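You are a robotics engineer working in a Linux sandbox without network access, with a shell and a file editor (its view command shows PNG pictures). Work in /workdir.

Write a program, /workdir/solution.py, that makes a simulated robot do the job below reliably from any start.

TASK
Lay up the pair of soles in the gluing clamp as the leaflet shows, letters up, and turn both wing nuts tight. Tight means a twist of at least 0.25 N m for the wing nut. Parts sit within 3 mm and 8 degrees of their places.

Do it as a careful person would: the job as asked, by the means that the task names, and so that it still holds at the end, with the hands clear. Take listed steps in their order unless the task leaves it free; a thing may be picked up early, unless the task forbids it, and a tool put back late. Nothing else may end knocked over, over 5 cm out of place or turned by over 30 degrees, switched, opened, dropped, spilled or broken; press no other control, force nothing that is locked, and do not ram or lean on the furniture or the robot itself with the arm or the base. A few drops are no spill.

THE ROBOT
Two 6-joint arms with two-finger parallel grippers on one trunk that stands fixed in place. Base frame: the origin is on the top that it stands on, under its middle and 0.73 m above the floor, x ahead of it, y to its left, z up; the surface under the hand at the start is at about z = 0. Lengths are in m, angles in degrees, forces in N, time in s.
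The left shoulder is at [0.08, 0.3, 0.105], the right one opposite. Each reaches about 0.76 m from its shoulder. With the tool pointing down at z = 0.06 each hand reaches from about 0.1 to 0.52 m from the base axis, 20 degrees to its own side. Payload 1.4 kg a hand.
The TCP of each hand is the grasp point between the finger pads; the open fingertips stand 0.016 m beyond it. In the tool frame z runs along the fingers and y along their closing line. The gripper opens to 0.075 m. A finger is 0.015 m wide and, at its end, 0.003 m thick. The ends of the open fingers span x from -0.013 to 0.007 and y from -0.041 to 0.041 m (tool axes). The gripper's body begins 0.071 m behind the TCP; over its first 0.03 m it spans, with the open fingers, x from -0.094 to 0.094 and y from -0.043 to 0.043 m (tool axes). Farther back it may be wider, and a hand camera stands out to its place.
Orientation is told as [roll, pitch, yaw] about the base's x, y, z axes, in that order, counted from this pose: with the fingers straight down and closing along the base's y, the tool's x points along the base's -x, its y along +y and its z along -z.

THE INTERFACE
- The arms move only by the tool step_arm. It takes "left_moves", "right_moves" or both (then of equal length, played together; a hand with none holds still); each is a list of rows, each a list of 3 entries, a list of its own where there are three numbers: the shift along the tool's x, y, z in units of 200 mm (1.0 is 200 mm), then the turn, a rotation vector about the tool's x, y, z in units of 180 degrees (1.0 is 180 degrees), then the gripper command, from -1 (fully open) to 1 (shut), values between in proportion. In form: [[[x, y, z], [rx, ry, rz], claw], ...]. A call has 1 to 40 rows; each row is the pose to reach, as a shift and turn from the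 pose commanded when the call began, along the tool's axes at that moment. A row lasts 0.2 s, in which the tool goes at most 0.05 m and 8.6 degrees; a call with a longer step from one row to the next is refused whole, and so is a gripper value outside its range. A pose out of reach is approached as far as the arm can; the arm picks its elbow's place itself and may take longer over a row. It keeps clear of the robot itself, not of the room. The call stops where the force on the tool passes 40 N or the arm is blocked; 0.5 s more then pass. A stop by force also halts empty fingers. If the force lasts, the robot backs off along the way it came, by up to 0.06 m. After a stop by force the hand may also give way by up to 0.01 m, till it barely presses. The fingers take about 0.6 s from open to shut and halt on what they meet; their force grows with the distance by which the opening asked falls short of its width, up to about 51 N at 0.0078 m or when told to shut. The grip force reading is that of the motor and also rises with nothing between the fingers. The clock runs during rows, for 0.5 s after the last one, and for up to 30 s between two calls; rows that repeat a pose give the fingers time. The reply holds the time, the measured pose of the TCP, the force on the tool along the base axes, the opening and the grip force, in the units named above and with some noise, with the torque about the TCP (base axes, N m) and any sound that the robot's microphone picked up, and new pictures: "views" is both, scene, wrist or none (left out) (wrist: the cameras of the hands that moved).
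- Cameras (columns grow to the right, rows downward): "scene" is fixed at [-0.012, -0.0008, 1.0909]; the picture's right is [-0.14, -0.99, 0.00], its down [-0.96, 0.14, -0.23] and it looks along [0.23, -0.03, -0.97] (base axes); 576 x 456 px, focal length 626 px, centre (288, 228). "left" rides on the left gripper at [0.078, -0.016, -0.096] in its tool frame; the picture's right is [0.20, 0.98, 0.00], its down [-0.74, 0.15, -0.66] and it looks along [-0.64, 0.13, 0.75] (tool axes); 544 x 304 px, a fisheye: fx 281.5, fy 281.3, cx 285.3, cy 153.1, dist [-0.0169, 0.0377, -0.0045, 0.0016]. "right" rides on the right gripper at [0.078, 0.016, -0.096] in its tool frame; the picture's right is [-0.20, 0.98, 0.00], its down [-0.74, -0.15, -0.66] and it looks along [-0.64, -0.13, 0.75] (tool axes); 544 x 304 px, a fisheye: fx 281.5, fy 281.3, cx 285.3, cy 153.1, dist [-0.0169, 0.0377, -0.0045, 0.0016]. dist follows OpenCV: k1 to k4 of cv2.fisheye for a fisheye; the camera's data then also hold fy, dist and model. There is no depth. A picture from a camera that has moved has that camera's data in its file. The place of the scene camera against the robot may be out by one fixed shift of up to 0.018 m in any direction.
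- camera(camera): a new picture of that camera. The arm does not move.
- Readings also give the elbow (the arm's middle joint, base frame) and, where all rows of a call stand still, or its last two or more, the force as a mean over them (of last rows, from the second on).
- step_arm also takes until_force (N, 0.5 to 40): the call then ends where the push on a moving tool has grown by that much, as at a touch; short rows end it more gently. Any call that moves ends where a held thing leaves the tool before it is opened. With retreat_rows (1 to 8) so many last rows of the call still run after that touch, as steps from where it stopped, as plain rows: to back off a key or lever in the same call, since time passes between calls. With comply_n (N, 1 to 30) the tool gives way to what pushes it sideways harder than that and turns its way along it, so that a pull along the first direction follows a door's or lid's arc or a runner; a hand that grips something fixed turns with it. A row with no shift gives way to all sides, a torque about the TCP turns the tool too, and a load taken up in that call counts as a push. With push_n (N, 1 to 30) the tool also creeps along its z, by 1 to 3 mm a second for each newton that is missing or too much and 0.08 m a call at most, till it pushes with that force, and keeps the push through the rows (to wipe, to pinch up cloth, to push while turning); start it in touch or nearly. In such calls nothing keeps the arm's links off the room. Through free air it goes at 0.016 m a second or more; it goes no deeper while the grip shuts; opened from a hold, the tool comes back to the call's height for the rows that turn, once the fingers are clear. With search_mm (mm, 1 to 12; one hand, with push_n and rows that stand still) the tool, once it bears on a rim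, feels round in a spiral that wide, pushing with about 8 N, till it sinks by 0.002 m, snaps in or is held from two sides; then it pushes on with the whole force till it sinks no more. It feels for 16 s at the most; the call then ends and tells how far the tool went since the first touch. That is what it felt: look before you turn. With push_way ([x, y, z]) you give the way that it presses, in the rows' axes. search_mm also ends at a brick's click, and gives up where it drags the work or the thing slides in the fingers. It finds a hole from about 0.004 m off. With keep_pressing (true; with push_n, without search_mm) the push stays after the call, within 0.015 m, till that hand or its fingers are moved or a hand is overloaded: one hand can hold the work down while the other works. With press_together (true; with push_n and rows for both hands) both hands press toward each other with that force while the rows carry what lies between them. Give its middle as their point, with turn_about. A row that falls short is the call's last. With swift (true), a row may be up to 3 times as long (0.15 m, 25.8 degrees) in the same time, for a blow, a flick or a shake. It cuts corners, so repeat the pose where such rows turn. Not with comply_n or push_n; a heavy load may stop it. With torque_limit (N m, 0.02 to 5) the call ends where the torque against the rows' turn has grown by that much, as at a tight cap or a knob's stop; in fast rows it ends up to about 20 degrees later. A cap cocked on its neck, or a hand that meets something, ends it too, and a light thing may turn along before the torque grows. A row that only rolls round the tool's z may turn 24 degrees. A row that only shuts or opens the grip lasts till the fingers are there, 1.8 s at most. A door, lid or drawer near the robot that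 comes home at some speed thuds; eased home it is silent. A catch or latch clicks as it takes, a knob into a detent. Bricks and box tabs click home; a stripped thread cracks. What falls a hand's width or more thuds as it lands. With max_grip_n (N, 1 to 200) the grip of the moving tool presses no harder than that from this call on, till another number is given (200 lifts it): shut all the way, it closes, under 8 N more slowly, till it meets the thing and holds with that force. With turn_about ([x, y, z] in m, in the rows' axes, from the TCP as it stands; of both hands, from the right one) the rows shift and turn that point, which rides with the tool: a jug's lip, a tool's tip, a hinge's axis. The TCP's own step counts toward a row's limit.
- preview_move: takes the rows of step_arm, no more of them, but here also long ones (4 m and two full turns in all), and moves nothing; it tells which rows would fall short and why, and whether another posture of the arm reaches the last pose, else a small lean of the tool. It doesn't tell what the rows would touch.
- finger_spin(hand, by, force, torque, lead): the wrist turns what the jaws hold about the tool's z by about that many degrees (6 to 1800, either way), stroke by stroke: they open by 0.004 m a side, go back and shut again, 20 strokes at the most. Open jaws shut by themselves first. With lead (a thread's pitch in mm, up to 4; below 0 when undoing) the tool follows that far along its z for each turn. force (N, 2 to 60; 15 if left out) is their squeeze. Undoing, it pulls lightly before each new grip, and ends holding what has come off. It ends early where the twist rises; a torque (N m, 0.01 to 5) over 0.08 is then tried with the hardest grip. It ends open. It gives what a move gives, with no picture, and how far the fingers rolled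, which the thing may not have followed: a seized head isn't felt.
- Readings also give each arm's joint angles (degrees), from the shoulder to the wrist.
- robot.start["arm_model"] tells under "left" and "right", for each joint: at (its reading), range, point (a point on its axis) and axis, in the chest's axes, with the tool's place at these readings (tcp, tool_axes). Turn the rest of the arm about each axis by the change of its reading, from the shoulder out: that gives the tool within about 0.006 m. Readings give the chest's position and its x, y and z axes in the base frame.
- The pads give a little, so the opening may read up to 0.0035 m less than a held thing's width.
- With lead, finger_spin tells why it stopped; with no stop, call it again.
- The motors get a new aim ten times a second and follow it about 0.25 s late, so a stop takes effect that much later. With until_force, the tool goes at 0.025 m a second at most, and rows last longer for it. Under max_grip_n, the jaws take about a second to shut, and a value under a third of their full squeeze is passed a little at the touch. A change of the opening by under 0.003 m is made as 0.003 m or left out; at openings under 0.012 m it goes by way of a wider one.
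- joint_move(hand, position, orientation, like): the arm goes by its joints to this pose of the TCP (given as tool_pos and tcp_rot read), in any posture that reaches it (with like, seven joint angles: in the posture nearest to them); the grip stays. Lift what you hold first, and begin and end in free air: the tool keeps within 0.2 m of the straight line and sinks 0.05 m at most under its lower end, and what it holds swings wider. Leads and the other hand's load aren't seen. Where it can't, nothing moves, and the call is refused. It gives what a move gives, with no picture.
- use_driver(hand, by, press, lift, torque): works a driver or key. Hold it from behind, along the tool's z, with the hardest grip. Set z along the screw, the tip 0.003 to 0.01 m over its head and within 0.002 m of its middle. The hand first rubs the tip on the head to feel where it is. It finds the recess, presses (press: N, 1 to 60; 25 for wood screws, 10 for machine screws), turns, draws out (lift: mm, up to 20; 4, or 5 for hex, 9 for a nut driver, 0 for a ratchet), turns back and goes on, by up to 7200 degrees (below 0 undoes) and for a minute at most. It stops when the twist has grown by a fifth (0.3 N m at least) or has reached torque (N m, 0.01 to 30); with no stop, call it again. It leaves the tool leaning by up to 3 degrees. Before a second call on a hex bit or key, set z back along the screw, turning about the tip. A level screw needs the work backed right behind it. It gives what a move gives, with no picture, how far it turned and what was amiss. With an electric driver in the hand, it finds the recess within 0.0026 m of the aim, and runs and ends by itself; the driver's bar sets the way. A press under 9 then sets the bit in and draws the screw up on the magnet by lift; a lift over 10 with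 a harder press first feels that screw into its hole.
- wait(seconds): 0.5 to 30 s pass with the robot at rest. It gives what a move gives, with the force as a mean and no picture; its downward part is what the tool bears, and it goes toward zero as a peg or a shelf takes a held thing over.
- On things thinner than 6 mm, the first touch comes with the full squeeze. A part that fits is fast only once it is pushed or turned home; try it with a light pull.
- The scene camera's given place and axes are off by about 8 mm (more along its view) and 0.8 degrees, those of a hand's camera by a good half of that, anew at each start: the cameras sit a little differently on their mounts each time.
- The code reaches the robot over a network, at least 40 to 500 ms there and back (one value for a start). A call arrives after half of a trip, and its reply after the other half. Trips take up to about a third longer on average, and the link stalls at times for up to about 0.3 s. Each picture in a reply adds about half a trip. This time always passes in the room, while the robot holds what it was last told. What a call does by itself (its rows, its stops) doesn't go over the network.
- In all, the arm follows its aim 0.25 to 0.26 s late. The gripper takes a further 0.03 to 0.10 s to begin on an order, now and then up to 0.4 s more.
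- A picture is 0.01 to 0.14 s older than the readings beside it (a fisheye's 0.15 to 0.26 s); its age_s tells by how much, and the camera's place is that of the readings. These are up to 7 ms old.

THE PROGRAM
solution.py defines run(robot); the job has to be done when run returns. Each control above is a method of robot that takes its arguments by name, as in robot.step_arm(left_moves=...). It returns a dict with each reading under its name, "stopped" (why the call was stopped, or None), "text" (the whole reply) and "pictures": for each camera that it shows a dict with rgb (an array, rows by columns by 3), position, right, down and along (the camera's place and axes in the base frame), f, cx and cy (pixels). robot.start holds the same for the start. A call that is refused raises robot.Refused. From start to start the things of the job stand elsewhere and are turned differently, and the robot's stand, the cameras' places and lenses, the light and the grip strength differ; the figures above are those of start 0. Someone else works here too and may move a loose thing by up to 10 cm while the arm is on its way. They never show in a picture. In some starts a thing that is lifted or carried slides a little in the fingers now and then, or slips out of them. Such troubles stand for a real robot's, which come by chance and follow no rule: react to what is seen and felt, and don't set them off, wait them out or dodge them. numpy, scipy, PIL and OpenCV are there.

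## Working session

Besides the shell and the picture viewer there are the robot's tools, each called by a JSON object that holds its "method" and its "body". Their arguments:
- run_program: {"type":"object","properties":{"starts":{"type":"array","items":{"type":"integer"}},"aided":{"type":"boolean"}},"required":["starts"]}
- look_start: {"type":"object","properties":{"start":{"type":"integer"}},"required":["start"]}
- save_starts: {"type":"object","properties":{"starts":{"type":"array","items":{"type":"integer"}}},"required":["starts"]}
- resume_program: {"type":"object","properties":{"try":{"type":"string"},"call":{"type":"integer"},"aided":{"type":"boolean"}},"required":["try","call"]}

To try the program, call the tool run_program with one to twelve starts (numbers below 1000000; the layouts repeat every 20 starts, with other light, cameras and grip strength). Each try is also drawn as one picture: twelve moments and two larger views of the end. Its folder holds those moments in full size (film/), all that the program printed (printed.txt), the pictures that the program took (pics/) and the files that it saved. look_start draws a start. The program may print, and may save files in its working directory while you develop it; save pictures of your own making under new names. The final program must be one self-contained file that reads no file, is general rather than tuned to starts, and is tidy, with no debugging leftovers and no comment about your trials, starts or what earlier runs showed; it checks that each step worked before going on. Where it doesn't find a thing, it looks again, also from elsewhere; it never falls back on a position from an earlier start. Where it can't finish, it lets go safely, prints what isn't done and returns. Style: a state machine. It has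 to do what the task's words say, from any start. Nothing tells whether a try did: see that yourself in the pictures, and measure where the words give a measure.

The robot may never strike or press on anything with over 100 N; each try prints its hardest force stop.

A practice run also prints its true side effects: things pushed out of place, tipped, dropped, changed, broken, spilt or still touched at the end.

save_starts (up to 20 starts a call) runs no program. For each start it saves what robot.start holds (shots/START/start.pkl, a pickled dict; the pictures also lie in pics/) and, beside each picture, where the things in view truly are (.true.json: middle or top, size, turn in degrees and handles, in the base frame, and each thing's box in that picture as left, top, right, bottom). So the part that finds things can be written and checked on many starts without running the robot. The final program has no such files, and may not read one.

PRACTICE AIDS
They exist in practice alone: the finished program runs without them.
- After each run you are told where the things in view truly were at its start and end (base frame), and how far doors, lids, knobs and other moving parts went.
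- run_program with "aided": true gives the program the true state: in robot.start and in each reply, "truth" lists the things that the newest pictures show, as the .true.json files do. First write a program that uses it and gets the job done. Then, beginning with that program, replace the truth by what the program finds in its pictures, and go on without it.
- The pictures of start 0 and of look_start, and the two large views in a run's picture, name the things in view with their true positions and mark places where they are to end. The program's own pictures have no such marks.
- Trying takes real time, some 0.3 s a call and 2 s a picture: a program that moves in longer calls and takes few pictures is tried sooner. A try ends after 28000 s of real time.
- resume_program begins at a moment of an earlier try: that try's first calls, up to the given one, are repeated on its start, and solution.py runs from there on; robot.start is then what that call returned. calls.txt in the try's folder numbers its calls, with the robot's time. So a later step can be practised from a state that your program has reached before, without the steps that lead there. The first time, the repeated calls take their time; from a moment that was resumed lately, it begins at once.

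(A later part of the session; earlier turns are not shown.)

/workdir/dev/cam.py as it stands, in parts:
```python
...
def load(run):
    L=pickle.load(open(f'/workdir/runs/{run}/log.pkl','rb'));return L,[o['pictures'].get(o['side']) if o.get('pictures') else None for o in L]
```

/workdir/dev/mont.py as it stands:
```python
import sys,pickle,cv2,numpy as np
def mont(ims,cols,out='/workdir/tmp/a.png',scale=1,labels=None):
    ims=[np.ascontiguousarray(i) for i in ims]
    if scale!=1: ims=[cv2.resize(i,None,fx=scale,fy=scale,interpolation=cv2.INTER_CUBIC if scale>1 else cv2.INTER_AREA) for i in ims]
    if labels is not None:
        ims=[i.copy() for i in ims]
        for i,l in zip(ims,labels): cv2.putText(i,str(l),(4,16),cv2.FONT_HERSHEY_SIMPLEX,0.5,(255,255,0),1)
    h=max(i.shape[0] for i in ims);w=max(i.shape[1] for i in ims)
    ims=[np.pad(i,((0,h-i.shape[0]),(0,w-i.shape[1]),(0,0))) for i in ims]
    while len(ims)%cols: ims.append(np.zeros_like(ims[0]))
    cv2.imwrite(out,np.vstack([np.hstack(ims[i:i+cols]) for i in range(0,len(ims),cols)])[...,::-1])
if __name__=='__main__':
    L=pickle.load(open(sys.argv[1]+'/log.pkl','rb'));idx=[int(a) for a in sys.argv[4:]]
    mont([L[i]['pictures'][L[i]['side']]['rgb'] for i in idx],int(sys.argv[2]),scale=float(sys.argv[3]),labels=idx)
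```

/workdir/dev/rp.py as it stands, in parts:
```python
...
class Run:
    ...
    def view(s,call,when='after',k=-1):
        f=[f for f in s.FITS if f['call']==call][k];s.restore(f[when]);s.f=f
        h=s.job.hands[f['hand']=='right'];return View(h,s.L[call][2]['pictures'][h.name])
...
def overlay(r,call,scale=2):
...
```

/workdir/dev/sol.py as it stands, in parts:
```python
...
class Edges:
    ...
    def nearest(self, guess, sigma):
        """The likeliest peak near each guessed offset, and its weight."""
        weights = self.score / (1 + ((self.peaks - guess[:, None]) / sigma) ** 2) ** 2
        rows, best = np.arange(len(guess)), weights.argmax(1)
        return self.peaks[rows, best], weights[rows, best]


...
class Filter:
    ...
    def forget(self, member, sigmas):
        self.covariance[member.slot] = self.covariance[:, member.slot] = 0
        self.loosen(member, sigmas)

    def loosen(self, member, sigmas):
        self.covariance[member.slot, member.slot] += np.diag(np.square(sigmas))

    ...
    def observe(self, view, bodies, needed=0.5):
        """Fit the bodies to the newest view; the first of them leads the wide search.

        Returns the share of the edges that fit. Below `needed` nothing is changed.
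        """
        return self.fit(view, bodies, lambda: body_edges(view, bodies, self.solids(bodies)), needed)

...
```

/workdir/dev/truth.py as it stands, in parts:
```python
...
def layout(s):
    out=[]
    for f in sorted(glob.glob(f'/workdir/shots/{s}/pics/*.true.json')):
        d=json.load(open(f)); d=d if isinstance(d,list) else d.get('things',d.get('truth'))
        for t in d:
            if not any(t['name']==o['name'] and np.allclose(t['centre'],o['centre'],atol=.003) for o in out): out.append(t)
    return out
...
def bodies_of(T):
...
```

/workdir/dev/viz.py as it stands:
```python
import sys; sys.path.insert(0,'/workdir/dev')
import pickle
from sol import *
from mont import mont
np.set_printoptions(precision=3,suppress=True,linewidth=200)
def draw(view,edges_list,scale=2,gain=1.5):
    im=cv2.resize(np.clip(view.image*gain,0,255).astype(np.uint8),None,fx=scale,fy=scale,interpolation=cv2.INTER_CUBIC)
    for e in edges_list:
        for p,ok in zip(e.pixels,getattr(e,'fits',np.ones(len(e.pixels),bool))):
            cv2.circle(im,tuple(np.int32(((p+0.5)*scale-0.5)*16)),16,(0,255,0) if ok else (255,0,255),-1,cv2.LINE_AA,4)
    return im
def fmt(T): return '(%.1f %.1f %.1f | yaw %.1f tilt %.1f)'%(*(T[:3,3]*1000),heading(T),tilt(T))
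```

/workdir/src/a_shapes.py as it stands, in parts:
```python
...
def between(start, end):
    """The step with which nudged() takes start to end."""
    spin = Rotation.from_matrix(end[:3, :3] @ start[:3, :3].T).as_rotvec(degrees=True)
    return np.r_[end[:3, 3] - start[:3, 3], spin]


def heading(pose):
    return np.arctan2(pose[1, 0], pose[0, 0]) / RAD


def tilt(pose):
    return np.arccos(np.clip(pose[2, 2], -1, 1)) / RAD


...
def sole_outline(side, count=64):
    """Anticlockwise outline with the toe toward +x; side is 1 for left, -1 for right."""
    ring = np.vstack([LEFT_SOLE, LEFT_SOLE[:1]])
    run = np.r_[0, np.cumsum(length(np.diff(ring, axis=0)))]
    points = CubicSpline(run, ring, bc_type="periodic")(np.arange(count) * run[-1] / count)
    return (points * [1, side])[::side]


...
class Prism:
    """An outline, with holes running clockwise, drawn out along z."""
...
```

View /workdir/start0/pics/000_scene.png

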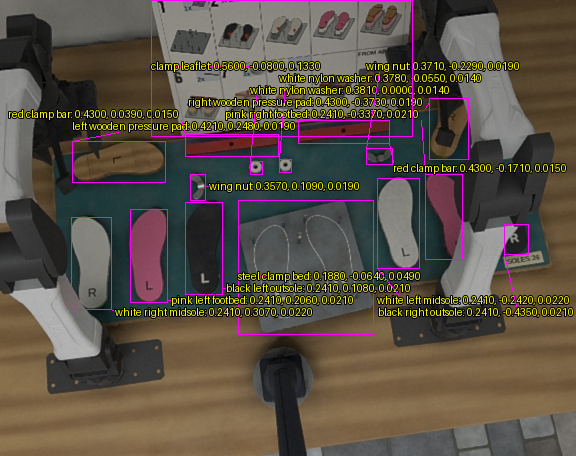

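```bash
cd /workdir; git add -A src dev/*.py >/dev/null 2>&1; git commit -qm "wip" ; cd dev; python3 - <<'E'
from truth import *
for s in range(20):
    T=layout(s);B=bodies_of(T)
    o=[]
    for b,p in B:
        o.append('%s%s(%d,%d,%d%s)'%(b.kind[:3],{1:'L',-1:'R',0:''}[b.side],p[0,3]*1000,p[1,3]*1000,heading(p),'*' if tilt(p)>30 else ''))
    print(s,' '.join(o))
E
```

```text
0 bed(188,-64,6) outL(241,108,-3) midL(241,-242,2) fooL(241,206,-2) padL(421,248,-84) outR(241,-435,3) midR(241,307,-2) fooR(241,-337,2) padR(430,-373,-25) bar(430,39,-90) was(381,0,-99) bar(430,-171,-90) was(378,-55,-81) nut(357,97,-176*) nut(359,-230,96*) boa(293,-65,0)
1 bed(293,-116,0) outL(291,58,-3) midL(291,-292,2) fooL(291,156,-2) padL(454,274,-63) outR(291,-485,3) midR(291,257,-2) fooR(291,-387,2) padR(475,-436,7) bar(480,-11,-90) was(431,-81,-90) bar(480,-221,-90) was(392,82,155) nut(431,4,-90) nut(403,-131,179*) boa(343,-116,0)
2 bed(293,-116,0) outL(291,58,-3) midL(291,-292,2) fooL(291,156,-2) padL(452,212,90) outR(291,-485,3) midR(291,257,-2) fooR(291,-387,2) padR(479,-507,161) bar(480,-11,-90) was(431,-81,-90) bar(480,-221,-90) was(431,-151,-90) nut(398,71,78*) nut(431,-236,-90) boa(343,-116,0)
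3 bed(243,-66,0) outL(241,108,-3) midL(241,-242,2) fooL(241,206,-2) padL(416,287,143) outR(241,-435,3) midR(241,307,-2) fooR(241,-337,2) padR(414,-393,-45) bar(430,39,-90) was(381,-31,-90) bar(430,-171,-90) was(381,-101,-90) nut(341,148,70*) nut(354,-160,113*) boa(293,-65,0)
4 bed(293,-116,0) outL(291,58,-3) midL(291,-292,2) fooL(291,156,-2) padL(452,212,90) outR(291,-485,3) midR(291,257,-2) fooR(291,-387,2) padR(480,-447,136) bar(480,-11,-90) was(416,-294,-126) bar(480,-221,-90) was(419,-100,25) nut(431,4,-90) nut(431,-236,-90) boa(343,-116,0)
5 bed(293,-116,0) outL(291,58,-3) midL(291,-292,2) fooL(291,156,-2) padL(475,233,26) outR(291,-485,3) midR(291,257,-2) fooR(291,-387,2) padR(487,-453,-167) bar(480,-11,-90) was(415,-327,-47) bar(480,-221,-90) was(419,99,-97) nut(431,4,-90) nut(405,-285,147*) boa(343,-116,0)
6 bed(243,-66,0) outL(241,108,-3) midL(241,-242,2) fooL(241,206,-2) padL(415,291,-110) outR(241,-435,3) midR(241,307,-2) fooR(241,-337,2) padR(389,-426,-90) bar(430,39,-90) was(374,124,-145) bar(430,-171,-90) was(366,-282,88) nut(381,54,-90) nut(362,-230,88*) boa(293,-65,0)
7 bed(293,-116,0) outL(291,58,-3) midL(291,-292,2) fooL(291,156,-2) padL(469,253,112) outR(291,-485,3) midR(291,257,-2) fooR(291,-387,2) padR(470,-487,105) bar(480,-11,-90) was(422,-38,-74) bar(480,-221,-90) was(431,-151,-90) nut(429,56,-74*) nut(431,-236,-90) boa(343,-116,0)
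8 bed(293,-116,0) outL(291,58,-3) midL(291,-292,2) fooL(291,156,-2) padL(452,212,90) outR(291,-485,3) midR(291,257,-2) fooR(291,-387,2) padR(455,-466,-101) bar(480,-11,-90) was(417,-49,40) bar(480,-221,-90) was(409,-115,83) nut(431,4,-90) nut(429,-273,-50*) boa(343,-116,0)
9 bed(254,-82,92) outL(291,58,-3) midL(291,-292,2) fooL(291,156,-2) padL(476,233,164) outR(291,-485,3) midR(291,257,-2) fooR(291,-387,2) padR(492,-479,179) bar(480,-11,-90) was(431,-81,-90) bar(480,-221,-90) was(431,-151,-90) nut(431,4,-90) nut(431,-236,-90) boa(343,-116,0)
10 bed(293,-116,0) outL(291,58,-3) midL(291,-292,2) fooL(291,156,-2) padL(475,246,33) outR(291,-485,3) midR(291,257,-2) fooR(291,-387,2) padR(452,-444,-90) bar(480,-11,-90) was(431,-81,-90) bar(480,-221,-90) was(431,-151,-90) nut(409,63,-107*) nut(415,-272,-166*) boa(343,-116,0)
11 bed(293,-116,0) outL(291,58,-3) midL(291,-292,2) fooL(291,156,-2) padL(485,249,-49) outR(291,-485,3) midR(291,257,-2) fooR(291,-387,2) padR(464,-424,-35) bar(480,-11,-90) was(395,77,74) bar(480,-221,-90) was(396,-295,-10) nut(431,4,-90) nut(406,-191,47*) boa(343,-116,0)
12 bed(293,-166,0) outL(291,8,-3) midL(291,-342,2) fooL(291,106,-2) padL(473,161,-152) outR(291,-535,3) midR(291,207,-2) fooR(291,-437,2) padR(458,-481,44) bar(480,-61,-90) was(394,-362,139) bar(480,-271,-90) was(431,-201,-90) nut(411,37,70*) nut(431,-286,-90) boa(343,-166,0)
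13 bed(293,-66,0) outL(291,108,-3) midL(291,-242,2) fooL(291,206,-2) padL(465,301,52) outR(291,-435,3) midR(291,307,-2) fooR(291,-337,2) padR(477,-344,177) bar(480,39,-90) was(406,-81,-162) bar(480,-171,-90) was(419,-236,16) nut(431,54,-90) nut(431,-186,-90) boa(343,-66,0)
14 bed(293,-16,0) outL(291,158,-3) midL(291,-192,2) fooL(291,256,-2) padL(452,312,90) outR(291,-385,3) midR(291,357,-2) fooR(291,-287,2) padR(438,-318,-86) bar(480,89,-90) was(431,19,-90) bar(480,-121,-90) was(414,89,-111) nut(402,190,95*) nut(431,-136,-90) boa(343,-16,0)
15 bed(214,-108,-91) outL(291,58,-3) midL(291,-292,2) fooL(291,156,-2) padL(477,211,140) outR(291,-485,3) midR(291,257,-2) fooR(291,-387,2) padR(489,-465,157) bar(480,-11,-90) was(431,-81,-90) bar(480,-221,-90) was(431,-151,-90) nut(411,32,-173*) nut(414,-296,-45*) boa(343,-116,0)
16 bed(293,-116,0) outL(291,58,-3) midL(291,-292,2) fooL(291,156,-2) padL(452,212,90) outR(291,-485,3) midR(291,257,-2) fooR(291,-387,2) padR(452,-444,-90) bar(480,-11,-90) was(405,-174,-90) bar(480,-221,-90) was(402,92,-40) nut(405,-45,47*) nut(416,-232,89*) boa(343,-116,0)
17 bed(243,-66,0) outL(241,108,-3) midL(241,-242,2) fooL(241,206,-2) padL(420,298,88) outR(241,-435,3) midR(241,307,-2) fooR(241,-337,2) padR(402,-394,-90) bar(430,39,-90) was(374,-44,11) bar(430,-171,-90) was(375,-103,51) nut(381,54,-90) nut(381,-186,-90) boa(293,-65,0)
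18 bed(293,-116,0) outL(291,58,-3) midL(291,-292,2) fooL(291,156,-2) padL(452,212,90) outR(291,-485,3) midR(291,257,-2) fooR(291,-387,2) padR(452,-490,-69) bar(480,-11,-90) was(406,-305,-43) bar(480,-221,-90) was(431,-151,-90) nut(402,-67,161*) nut(435,-243,-104*) boa(343,-116,0)
19 bed(209,-102,-6) outL(291,58,-3) midL(291,-292,2) fooL(291,156,-2) padL(469,259,153) outR(291,-485,3) midR(291,257,-2) fooR(291,-387,2) padR(452,-444,-90) bar(480,-11,-90) was(403,-97,31) bar(480,-221,-90) was(431,-151,-90) nut(432,71,-50*) nut(405,-199,76*) boa(343,-116,0)bash: git: command not found
```

```bash
cd /workdir; cat runs/011*/trace.txt | cut -c1-220 | tail -60; cd dev; python3 - <<'E'
import pickle
from mont import mont
import cv2,numpy as np
ims=[pickle.load(open(f'/workdir/shots/{s}/start.pkl','rb'))['pictures']['scene']['rgb'][90:360] for s in range(0,20)]
mont(ims[:12],3,labels=range(12))
E
```

```text
[51]  fit left outsole q0.98 n54 d1.5mm 0.2deg (292.7 -67.5 18.3 | yaw -1.2 tilt 0.1) seat(-0.7 -1.2 -0.3 | yaw -0.2 tilt 0.1)
[51] check -> choose
[51] ## Step: right outsole
[51] leg right final grasp (-24.0 -3.1 18.0 | yaw -4.8 tilt 0.0) to (291.7 -169.9 18.5 | yaw -1.0 tilt 0.0)
[53]  fit bed q0.87 n31 d3.3mm 0.5deg
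[53]  fit right outsole q0.80 n50 d11.8mm 0.6deg (284.0 -493.8 17.2 | yaw 2.4 tilt 0.1)
[53] leg right final grasp (-24.0 -3.1 18.0 | yaw -4.8 tilt 0.0) to (291.4 -169.5 18.5 | yaw -1.0 tilt 0.1)
[55]  fit bed q0.68 n44 d0.5mm 0.1deg
[55]  fit right outsole q0.96 n55 d1.8mm 0.5deg (283.1 -493.5 17.6 | yaw 2.0 tilt 0.2)
[57]  fit bed q0.57 n23 d0.9mm 0.1deg
[57]  fit right outsole q0.90 n50 d0.6mm 0.4deg (283.2 -493.2 17.7 | yaw 1.9 tilt 0.4)
[63]  fit right outsole q0.84 n43 d1.8mm 1.7deg (284.1 -493.6 35.7 | yaw 3.2 tilt 0.4) seat(-1.4 -324.2 17.6 | yaw 4.2 tilt 0.5)
[63] grip width 50.5 inhand (-24.4 -2.0 19.0 | yaw -6.2 tilt 1.2)
[65]  fit bed q0.86 n212 d1.9mm 0.2deg
[65]  fit right outsole q0.92 n38 d0.7mm 0.2deg (290.9 -170.9 67.8 | yaw -0.7 tilt 0.1) seat(-0.6 -1.5 49.4 | yaw 0.2 tilt 0.1)
[67]  fit bed q0.88 n212 d0.5mm 0.1deg
[67]  fit right outsole q0.92 n39 d0.2mm 0.2deg (291.9 -170.1 65.1 | yaw -1.4 tilt 0.3) seat(0.2 -0.8 46.7 | yaw -0.5 tilt 0.4)
[74]  fit bed q0.87 n194 d0.7mm 0.1deg
[74]  fit right outsole q0.89 n35 d0.4mm 1.0deg (292.1 -169.1 16.7 | yaw -0.6 tilt 0.7) seat(0.6 0.0 -1.8 | yaw 0.3 tilt 0.7)
[76] insert -> check
[77]  fit bed q0.91 n250 d1.1mm 0.1deg
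[77]  fit right outsole q0.98 n43 d0.9mm 0.7deg (290.7 -168.7 18.3 | yaw -1.2 tilt 0.3) seat(-0.8 0.4 -0.1 | yaw -0.3 tilt 0.3)
[77] check -> choose
[77] ## Step: left midsole
[77] leg right final grasp (-24.0 3.1 18.0 | yaw 4.8 tilt 0.0) to (293.1 -65.5 26.5 | yaw -0.9 tilt 0.1)
[79]  fit bed q0.83 n269 d1.9mm 0.2deg
[79]  fit left midsole q1.00 n58 d5.5mm 1.1deg (286.8 -295.3 17.6 | yaw 0.9 tilt 0.2)
[81]  fit bed q0.78 n231 d1.4mm 0.3deg
[81]  fit left midsole q0.97 n61 d0.5mm 0.1deg (286.4 -295.4 17.7 | yaw 0.8 tilt 0.2)
[86]  fit left midsole q0.47 n36 d2.4mm 0.9deg (287.1 -294.8 37.3 | yaw -0.1 tilt 0.2) seat(-2.3 -228.3 11.3 | yaw 0.9 tilt 0.2)
[86]  fit left midsole q0.60 n35 d8.7mm 2.2deg (291.5 -294.7 31.6 | yaw 2.4 tilt 1.8) seat(2.0 -228.1 5.5 | yaw 3.3 tilt 1.8)
[86] grip width 45.3 inhand (-29.5 3.8 23.6 | yaw 3.0 tilt 1.7)
[88]  fit bed q0.84 n305 d2.9mm 0.3deg
[88]  fit left midsole q0.66 n38 d0.7mm 0.6deg (294.0 -69.7 69.6 | yaw -0.5 tilt 0.6) seat(1.0 -3.0 43.2 | yaw 0.5 tilt 0.6)
[88]  fit left midsole q0.77 n35 d4.5mm 2.5deg (295.7 -69.6 66.1 | yaw 0.9 tilt 2.1) seat(2.8 -2.9 39.7 | yaw 1.9 tilt 2.1)
[90]  fit bed q0.83 n309 d1.1mm 0.2deg
[90]  fit left midsole q0.80 n41 d0.5mm 0.4deg (294.1 -67.4 65.0 | yaw -0.9 tilt 0.1) seat(1.1 -0.6 38.6 | yaw 0.1 tilt 0.1)
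[97]  fit bed q0.86 n322 d2.1mm 0.2deg
[97]  fit left midsole q0.85 n26 d0.5mm 0.7deg (293.1 -68.3 24.7 | yaw -1.0 tilt 0.6) seat(0.2 -1.6 -1.7 | yaw 0.0 tilt 0.6)
[99] insert -> check
[100]  fit bed q0.82 n316 d0.8mm 0.1deg
[100]  fit left midsole q1.00 n60 d1.7mm 0.2deg (291.2 -67.1 26.3 | yaw -1.1 tilt 0.1) seat(-1.6 -0.5 -0.2 | yaw -0.1 tilt 0.1)
[100] check -> choose
[100] ## Step: right midsole
[100] leg left final grasp (-26.0 -3.0 18.9 | yaw -4.0 tilt 30.0) to (291.0 -170.3 26.3 | yaw -1.0 tilt 0.1)
[103]  fit bed q0.86 n209 d4.7mm 0.2deg
[103]  fit right midsole q1.00 n52 d6.0mm 1.2deg (295.6 255.4 17.7 | yaw -3.1 tilt 0.3)
[105]  fit bed q0.82 n147 d3.0mm 0.4deg
[105]  fit right midsole q0.82 n71 d0.9mm 0.2deg (296.5 254.9 17.7 | yaw -3.2 tilt 0.3)
[110]  fit right midsole q0.46 n41 d1.3mm 2.4deg (298.9 254.1 38.2 | yaw -5.4 tilt 1.3) seat(-0.1 424.7 11.7 | yaw -4.3 tilt 1.3)
[110]  fit right midsole q0.49 n41 d1.8mm 2.9deg (299.6 254.1 38.0 | yaw -5.4 tilt 2.0) seat(0.6 424.6 11.6 | yaw -4.4 tilt 2.0)
[110] grip width 45.4 inhand (-26.9 -4.2 18.9 | yaw -1.7 tilt 30.1)
[112]  fit bed q0.92 n276 d8.2mm 1.2deg
[112]  fit right midsole q0.25 n24 d0.0mm 0.0deg (284.8 -176.9 72.8 | yaw -1.1 tilt 3.2) seat(-7.0 -5.4 46.5 | yaw 0.0 tilt 3.2)
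[112]  fit right midsole q0.70 n23 d5.1mm 7.0deg (289.8 -177.5 73.0 | yaw 2.9 tilt 9.1) seat(-2.0 -5.9 46.8 | yaw 4.0 tilt 9.2)
[114]  fit bed q0.00 n0 d0.0mm 0.0deg
[114] search -> give_up
[114] ## Not done: right midsole, left footbed, right footbed, left pad, right pad, toe bar, heel bar, toe washer, heel washer, toe nut, heel nut
[114] give_up -> None
[114] wall 189s
```

View /workdir/tmp/a.png

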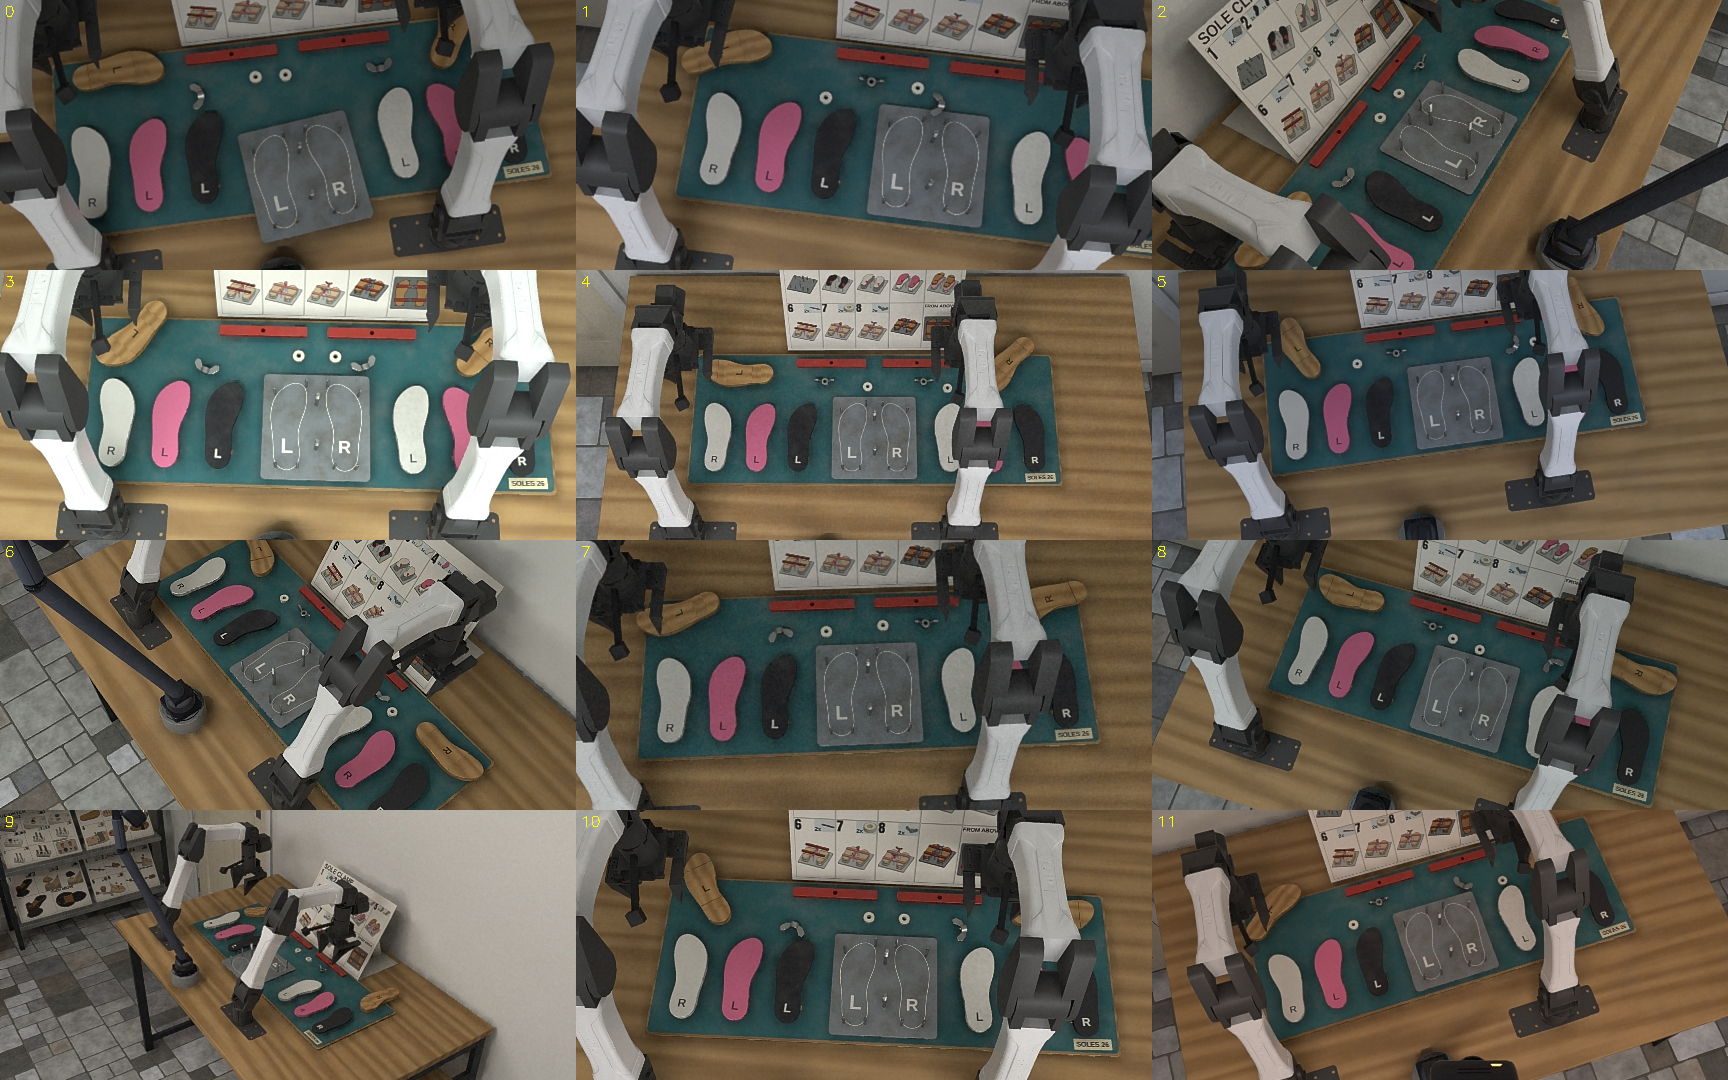

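```bash
cd /workdir/dev; python3 - <<'E'
from rp import *
r=Run('011')
ims=[overlay(r,c,2) for c in (81,86,90,97)]
mont(ims,2,scale=.85)
E
```

```text
(no output)
```

View /workdir/tmp/a.png

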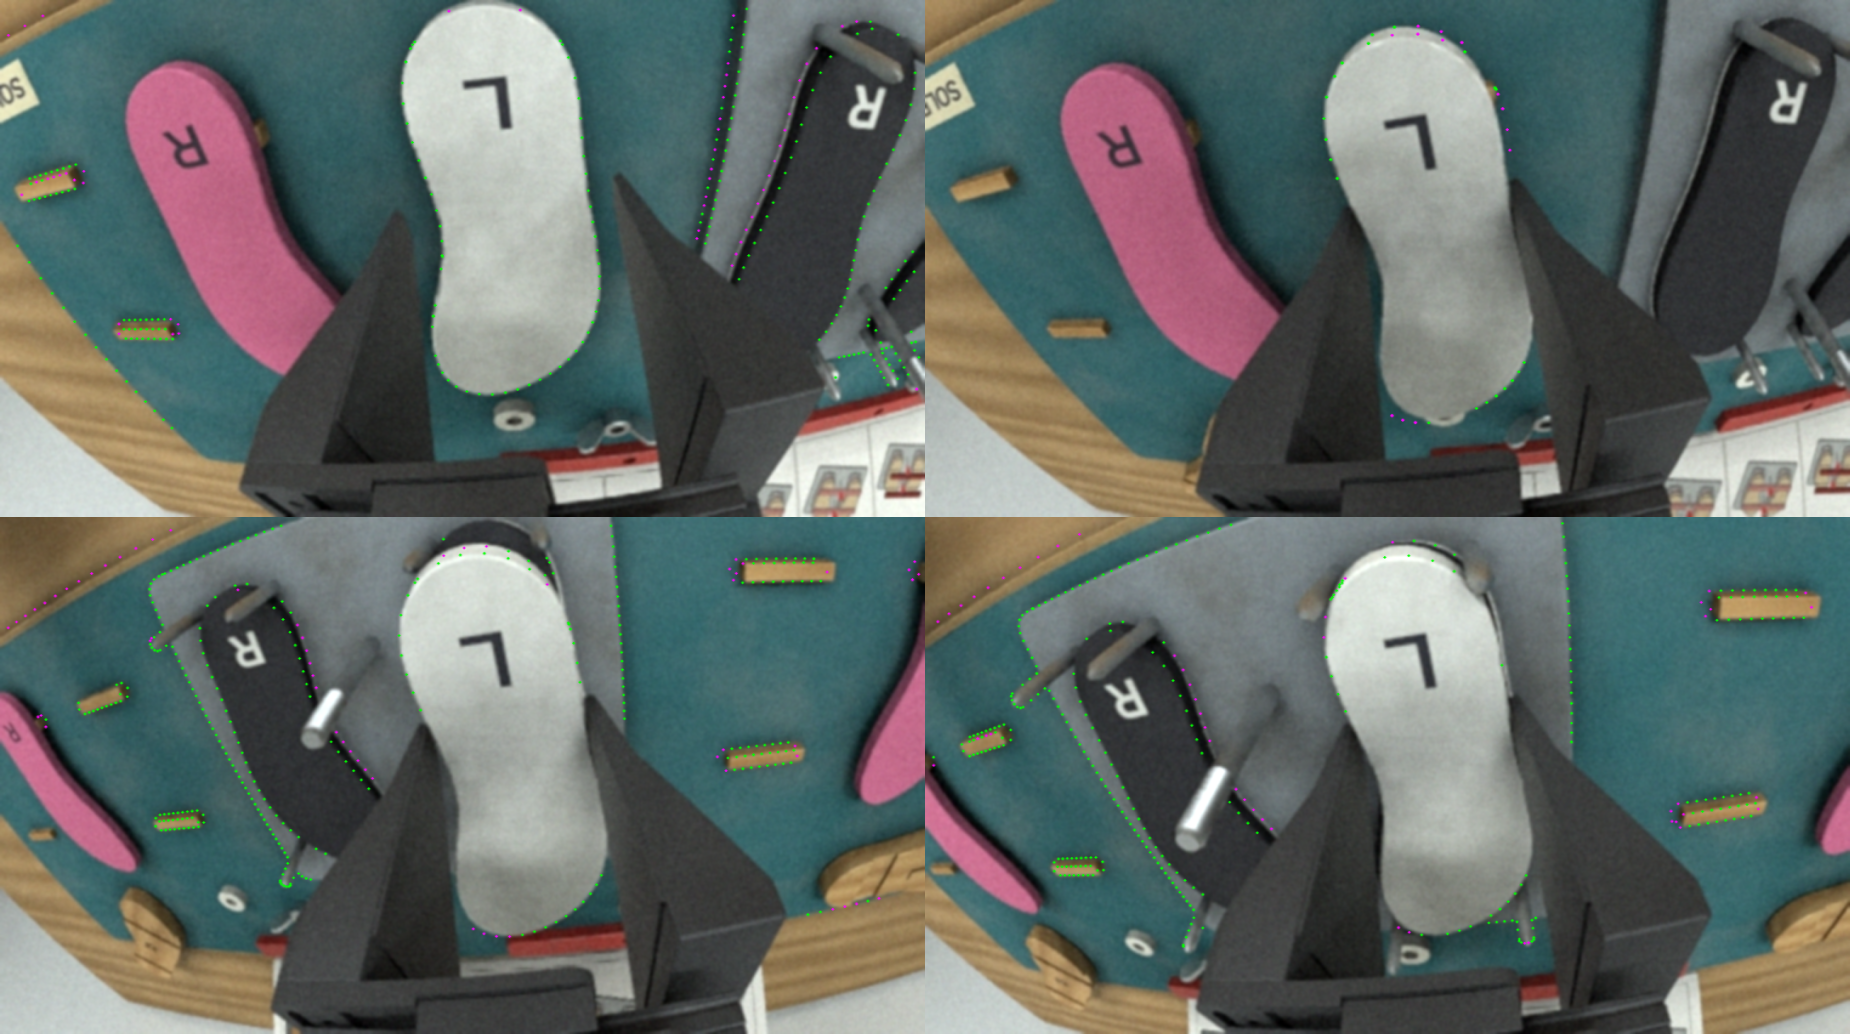

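```bash
cd /workdir/dev; python3 - <<'E'
from rp import *
r=Run('011');j=r.job;F=j.filter
ims=[]
for call in (86,90,110):
  for sx,sy,sz in ((1,1,1),(1,.96,1),(1,.93,1),(1,.9,1),(1,.88,1),(1.02,.9,1.02)):
    v=r.view(86 if call==90 else call,'before',0);b=F.bodies[r.f['bodies'][0]];loc=b.local.copy()
    if call==90: v=r.view(90,'before',1);b.local=loc;F.forget(b,np.array([MM,.6*MM,.6*MM,.7,1.5,1.5]))
    b.prisms=[Prism([sole_outline(b.side)*[sx,sy]],0,.010*sz,'white')]
    F.loosen(b,np.array([2*MM,.5*MM,1*MM,.5,2,2]))
    p0=b.local.copy();q=F.observe(v,[b],0.2)
    e=v.edges;o,w=e.nearest(np.zeros(len(e.points)),1)
    print(call,sx,sy,'q%.2f'%q,'rms %.2f'%np.sqrt(np.mean(o[e.fits]**2)),between(p0,b.local)*[1e3,1e3,1e3,1,1,1])
    if sy==.9 and sx==1: ims.append(draw(v,[e],2))
mont(ims,2,scale=.85)
E
```

```text
86 1 1 q0.46 rms 0.36 [-3.08   0.16   0.291 -0.204 -0.085  0.725]
86 1 0.96 q0.63 rms 0.47 [-6.582 -0.097  4.055 -0.315 -0.978 -2.247]
86 1 0.93 q0.76 rms 0.26 [-5.803  0.94   3.364 -0.447  0.495 -2.957]
86 1 0.9 q0.85 rms 0.31 [-4.774  1.78   1.836 -0.162  1.947 -3.452]
86 1 0.88 q0.87 rms 0.41 [-3.969  1.881  0.24  -0.311  2.637 -3.271]
86 1.02 0.9 q0.76 rms 0.79 [-6.067  1.447  2.142  0.001  2.644 -3.121]
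90 1 1 q0.53 rms 0.38 [-2.802  0.493  0.317 -0.383  0.331  0.639]
90 1 0.96 q0.51 rms 0.36 [-3.149  0.991  0.423 -0.566  1.006 -0.712]
90 1 0.93 q0.56 rms 0.42 [-3.872  1.059  2.778 -0.239 -0.238 -2.617]
90 1 0.9 q0.75 rms 0.44 [-3.048  2.125  2.018  0.664  1.083 -3.774]
90 1 0.88 q0.77 rms 0.38 [-2.493  2.103  0.718  0.222  1.629 -3.522]
90 1.02 0.9 q0.74 rms 0.41 [-4.281  1.948  2.529  0.297  1.935 -3.46 ]
110 1 1 q0.50 rms 0.54 [-1.714 -0.15   0.661 -0.506 -0.56  -2.737]
110 1 0.96 q0.77 rms 0.46 [-5.034  0.866  5.17   0.866 -1.27  -0.863]
110 1 0.93 q0.77 rms 0.31 [-4.195 -0.101  4.063  0.43  -0.836  0.442]
110 1 0.9 q0.84 rms 0.31 [-2.737 -0.709  1.807  0.189 -0.327  0.582]
110 1 0.88 q0.84 rms 0.33 [-1.678 -0.893  0.142  0.166 -0.012  0.257]
110 1.02 0.9 q0.82 rms 0.31 [-3.482 -0.47   2.59   0.258 -0.001  0.233]
```

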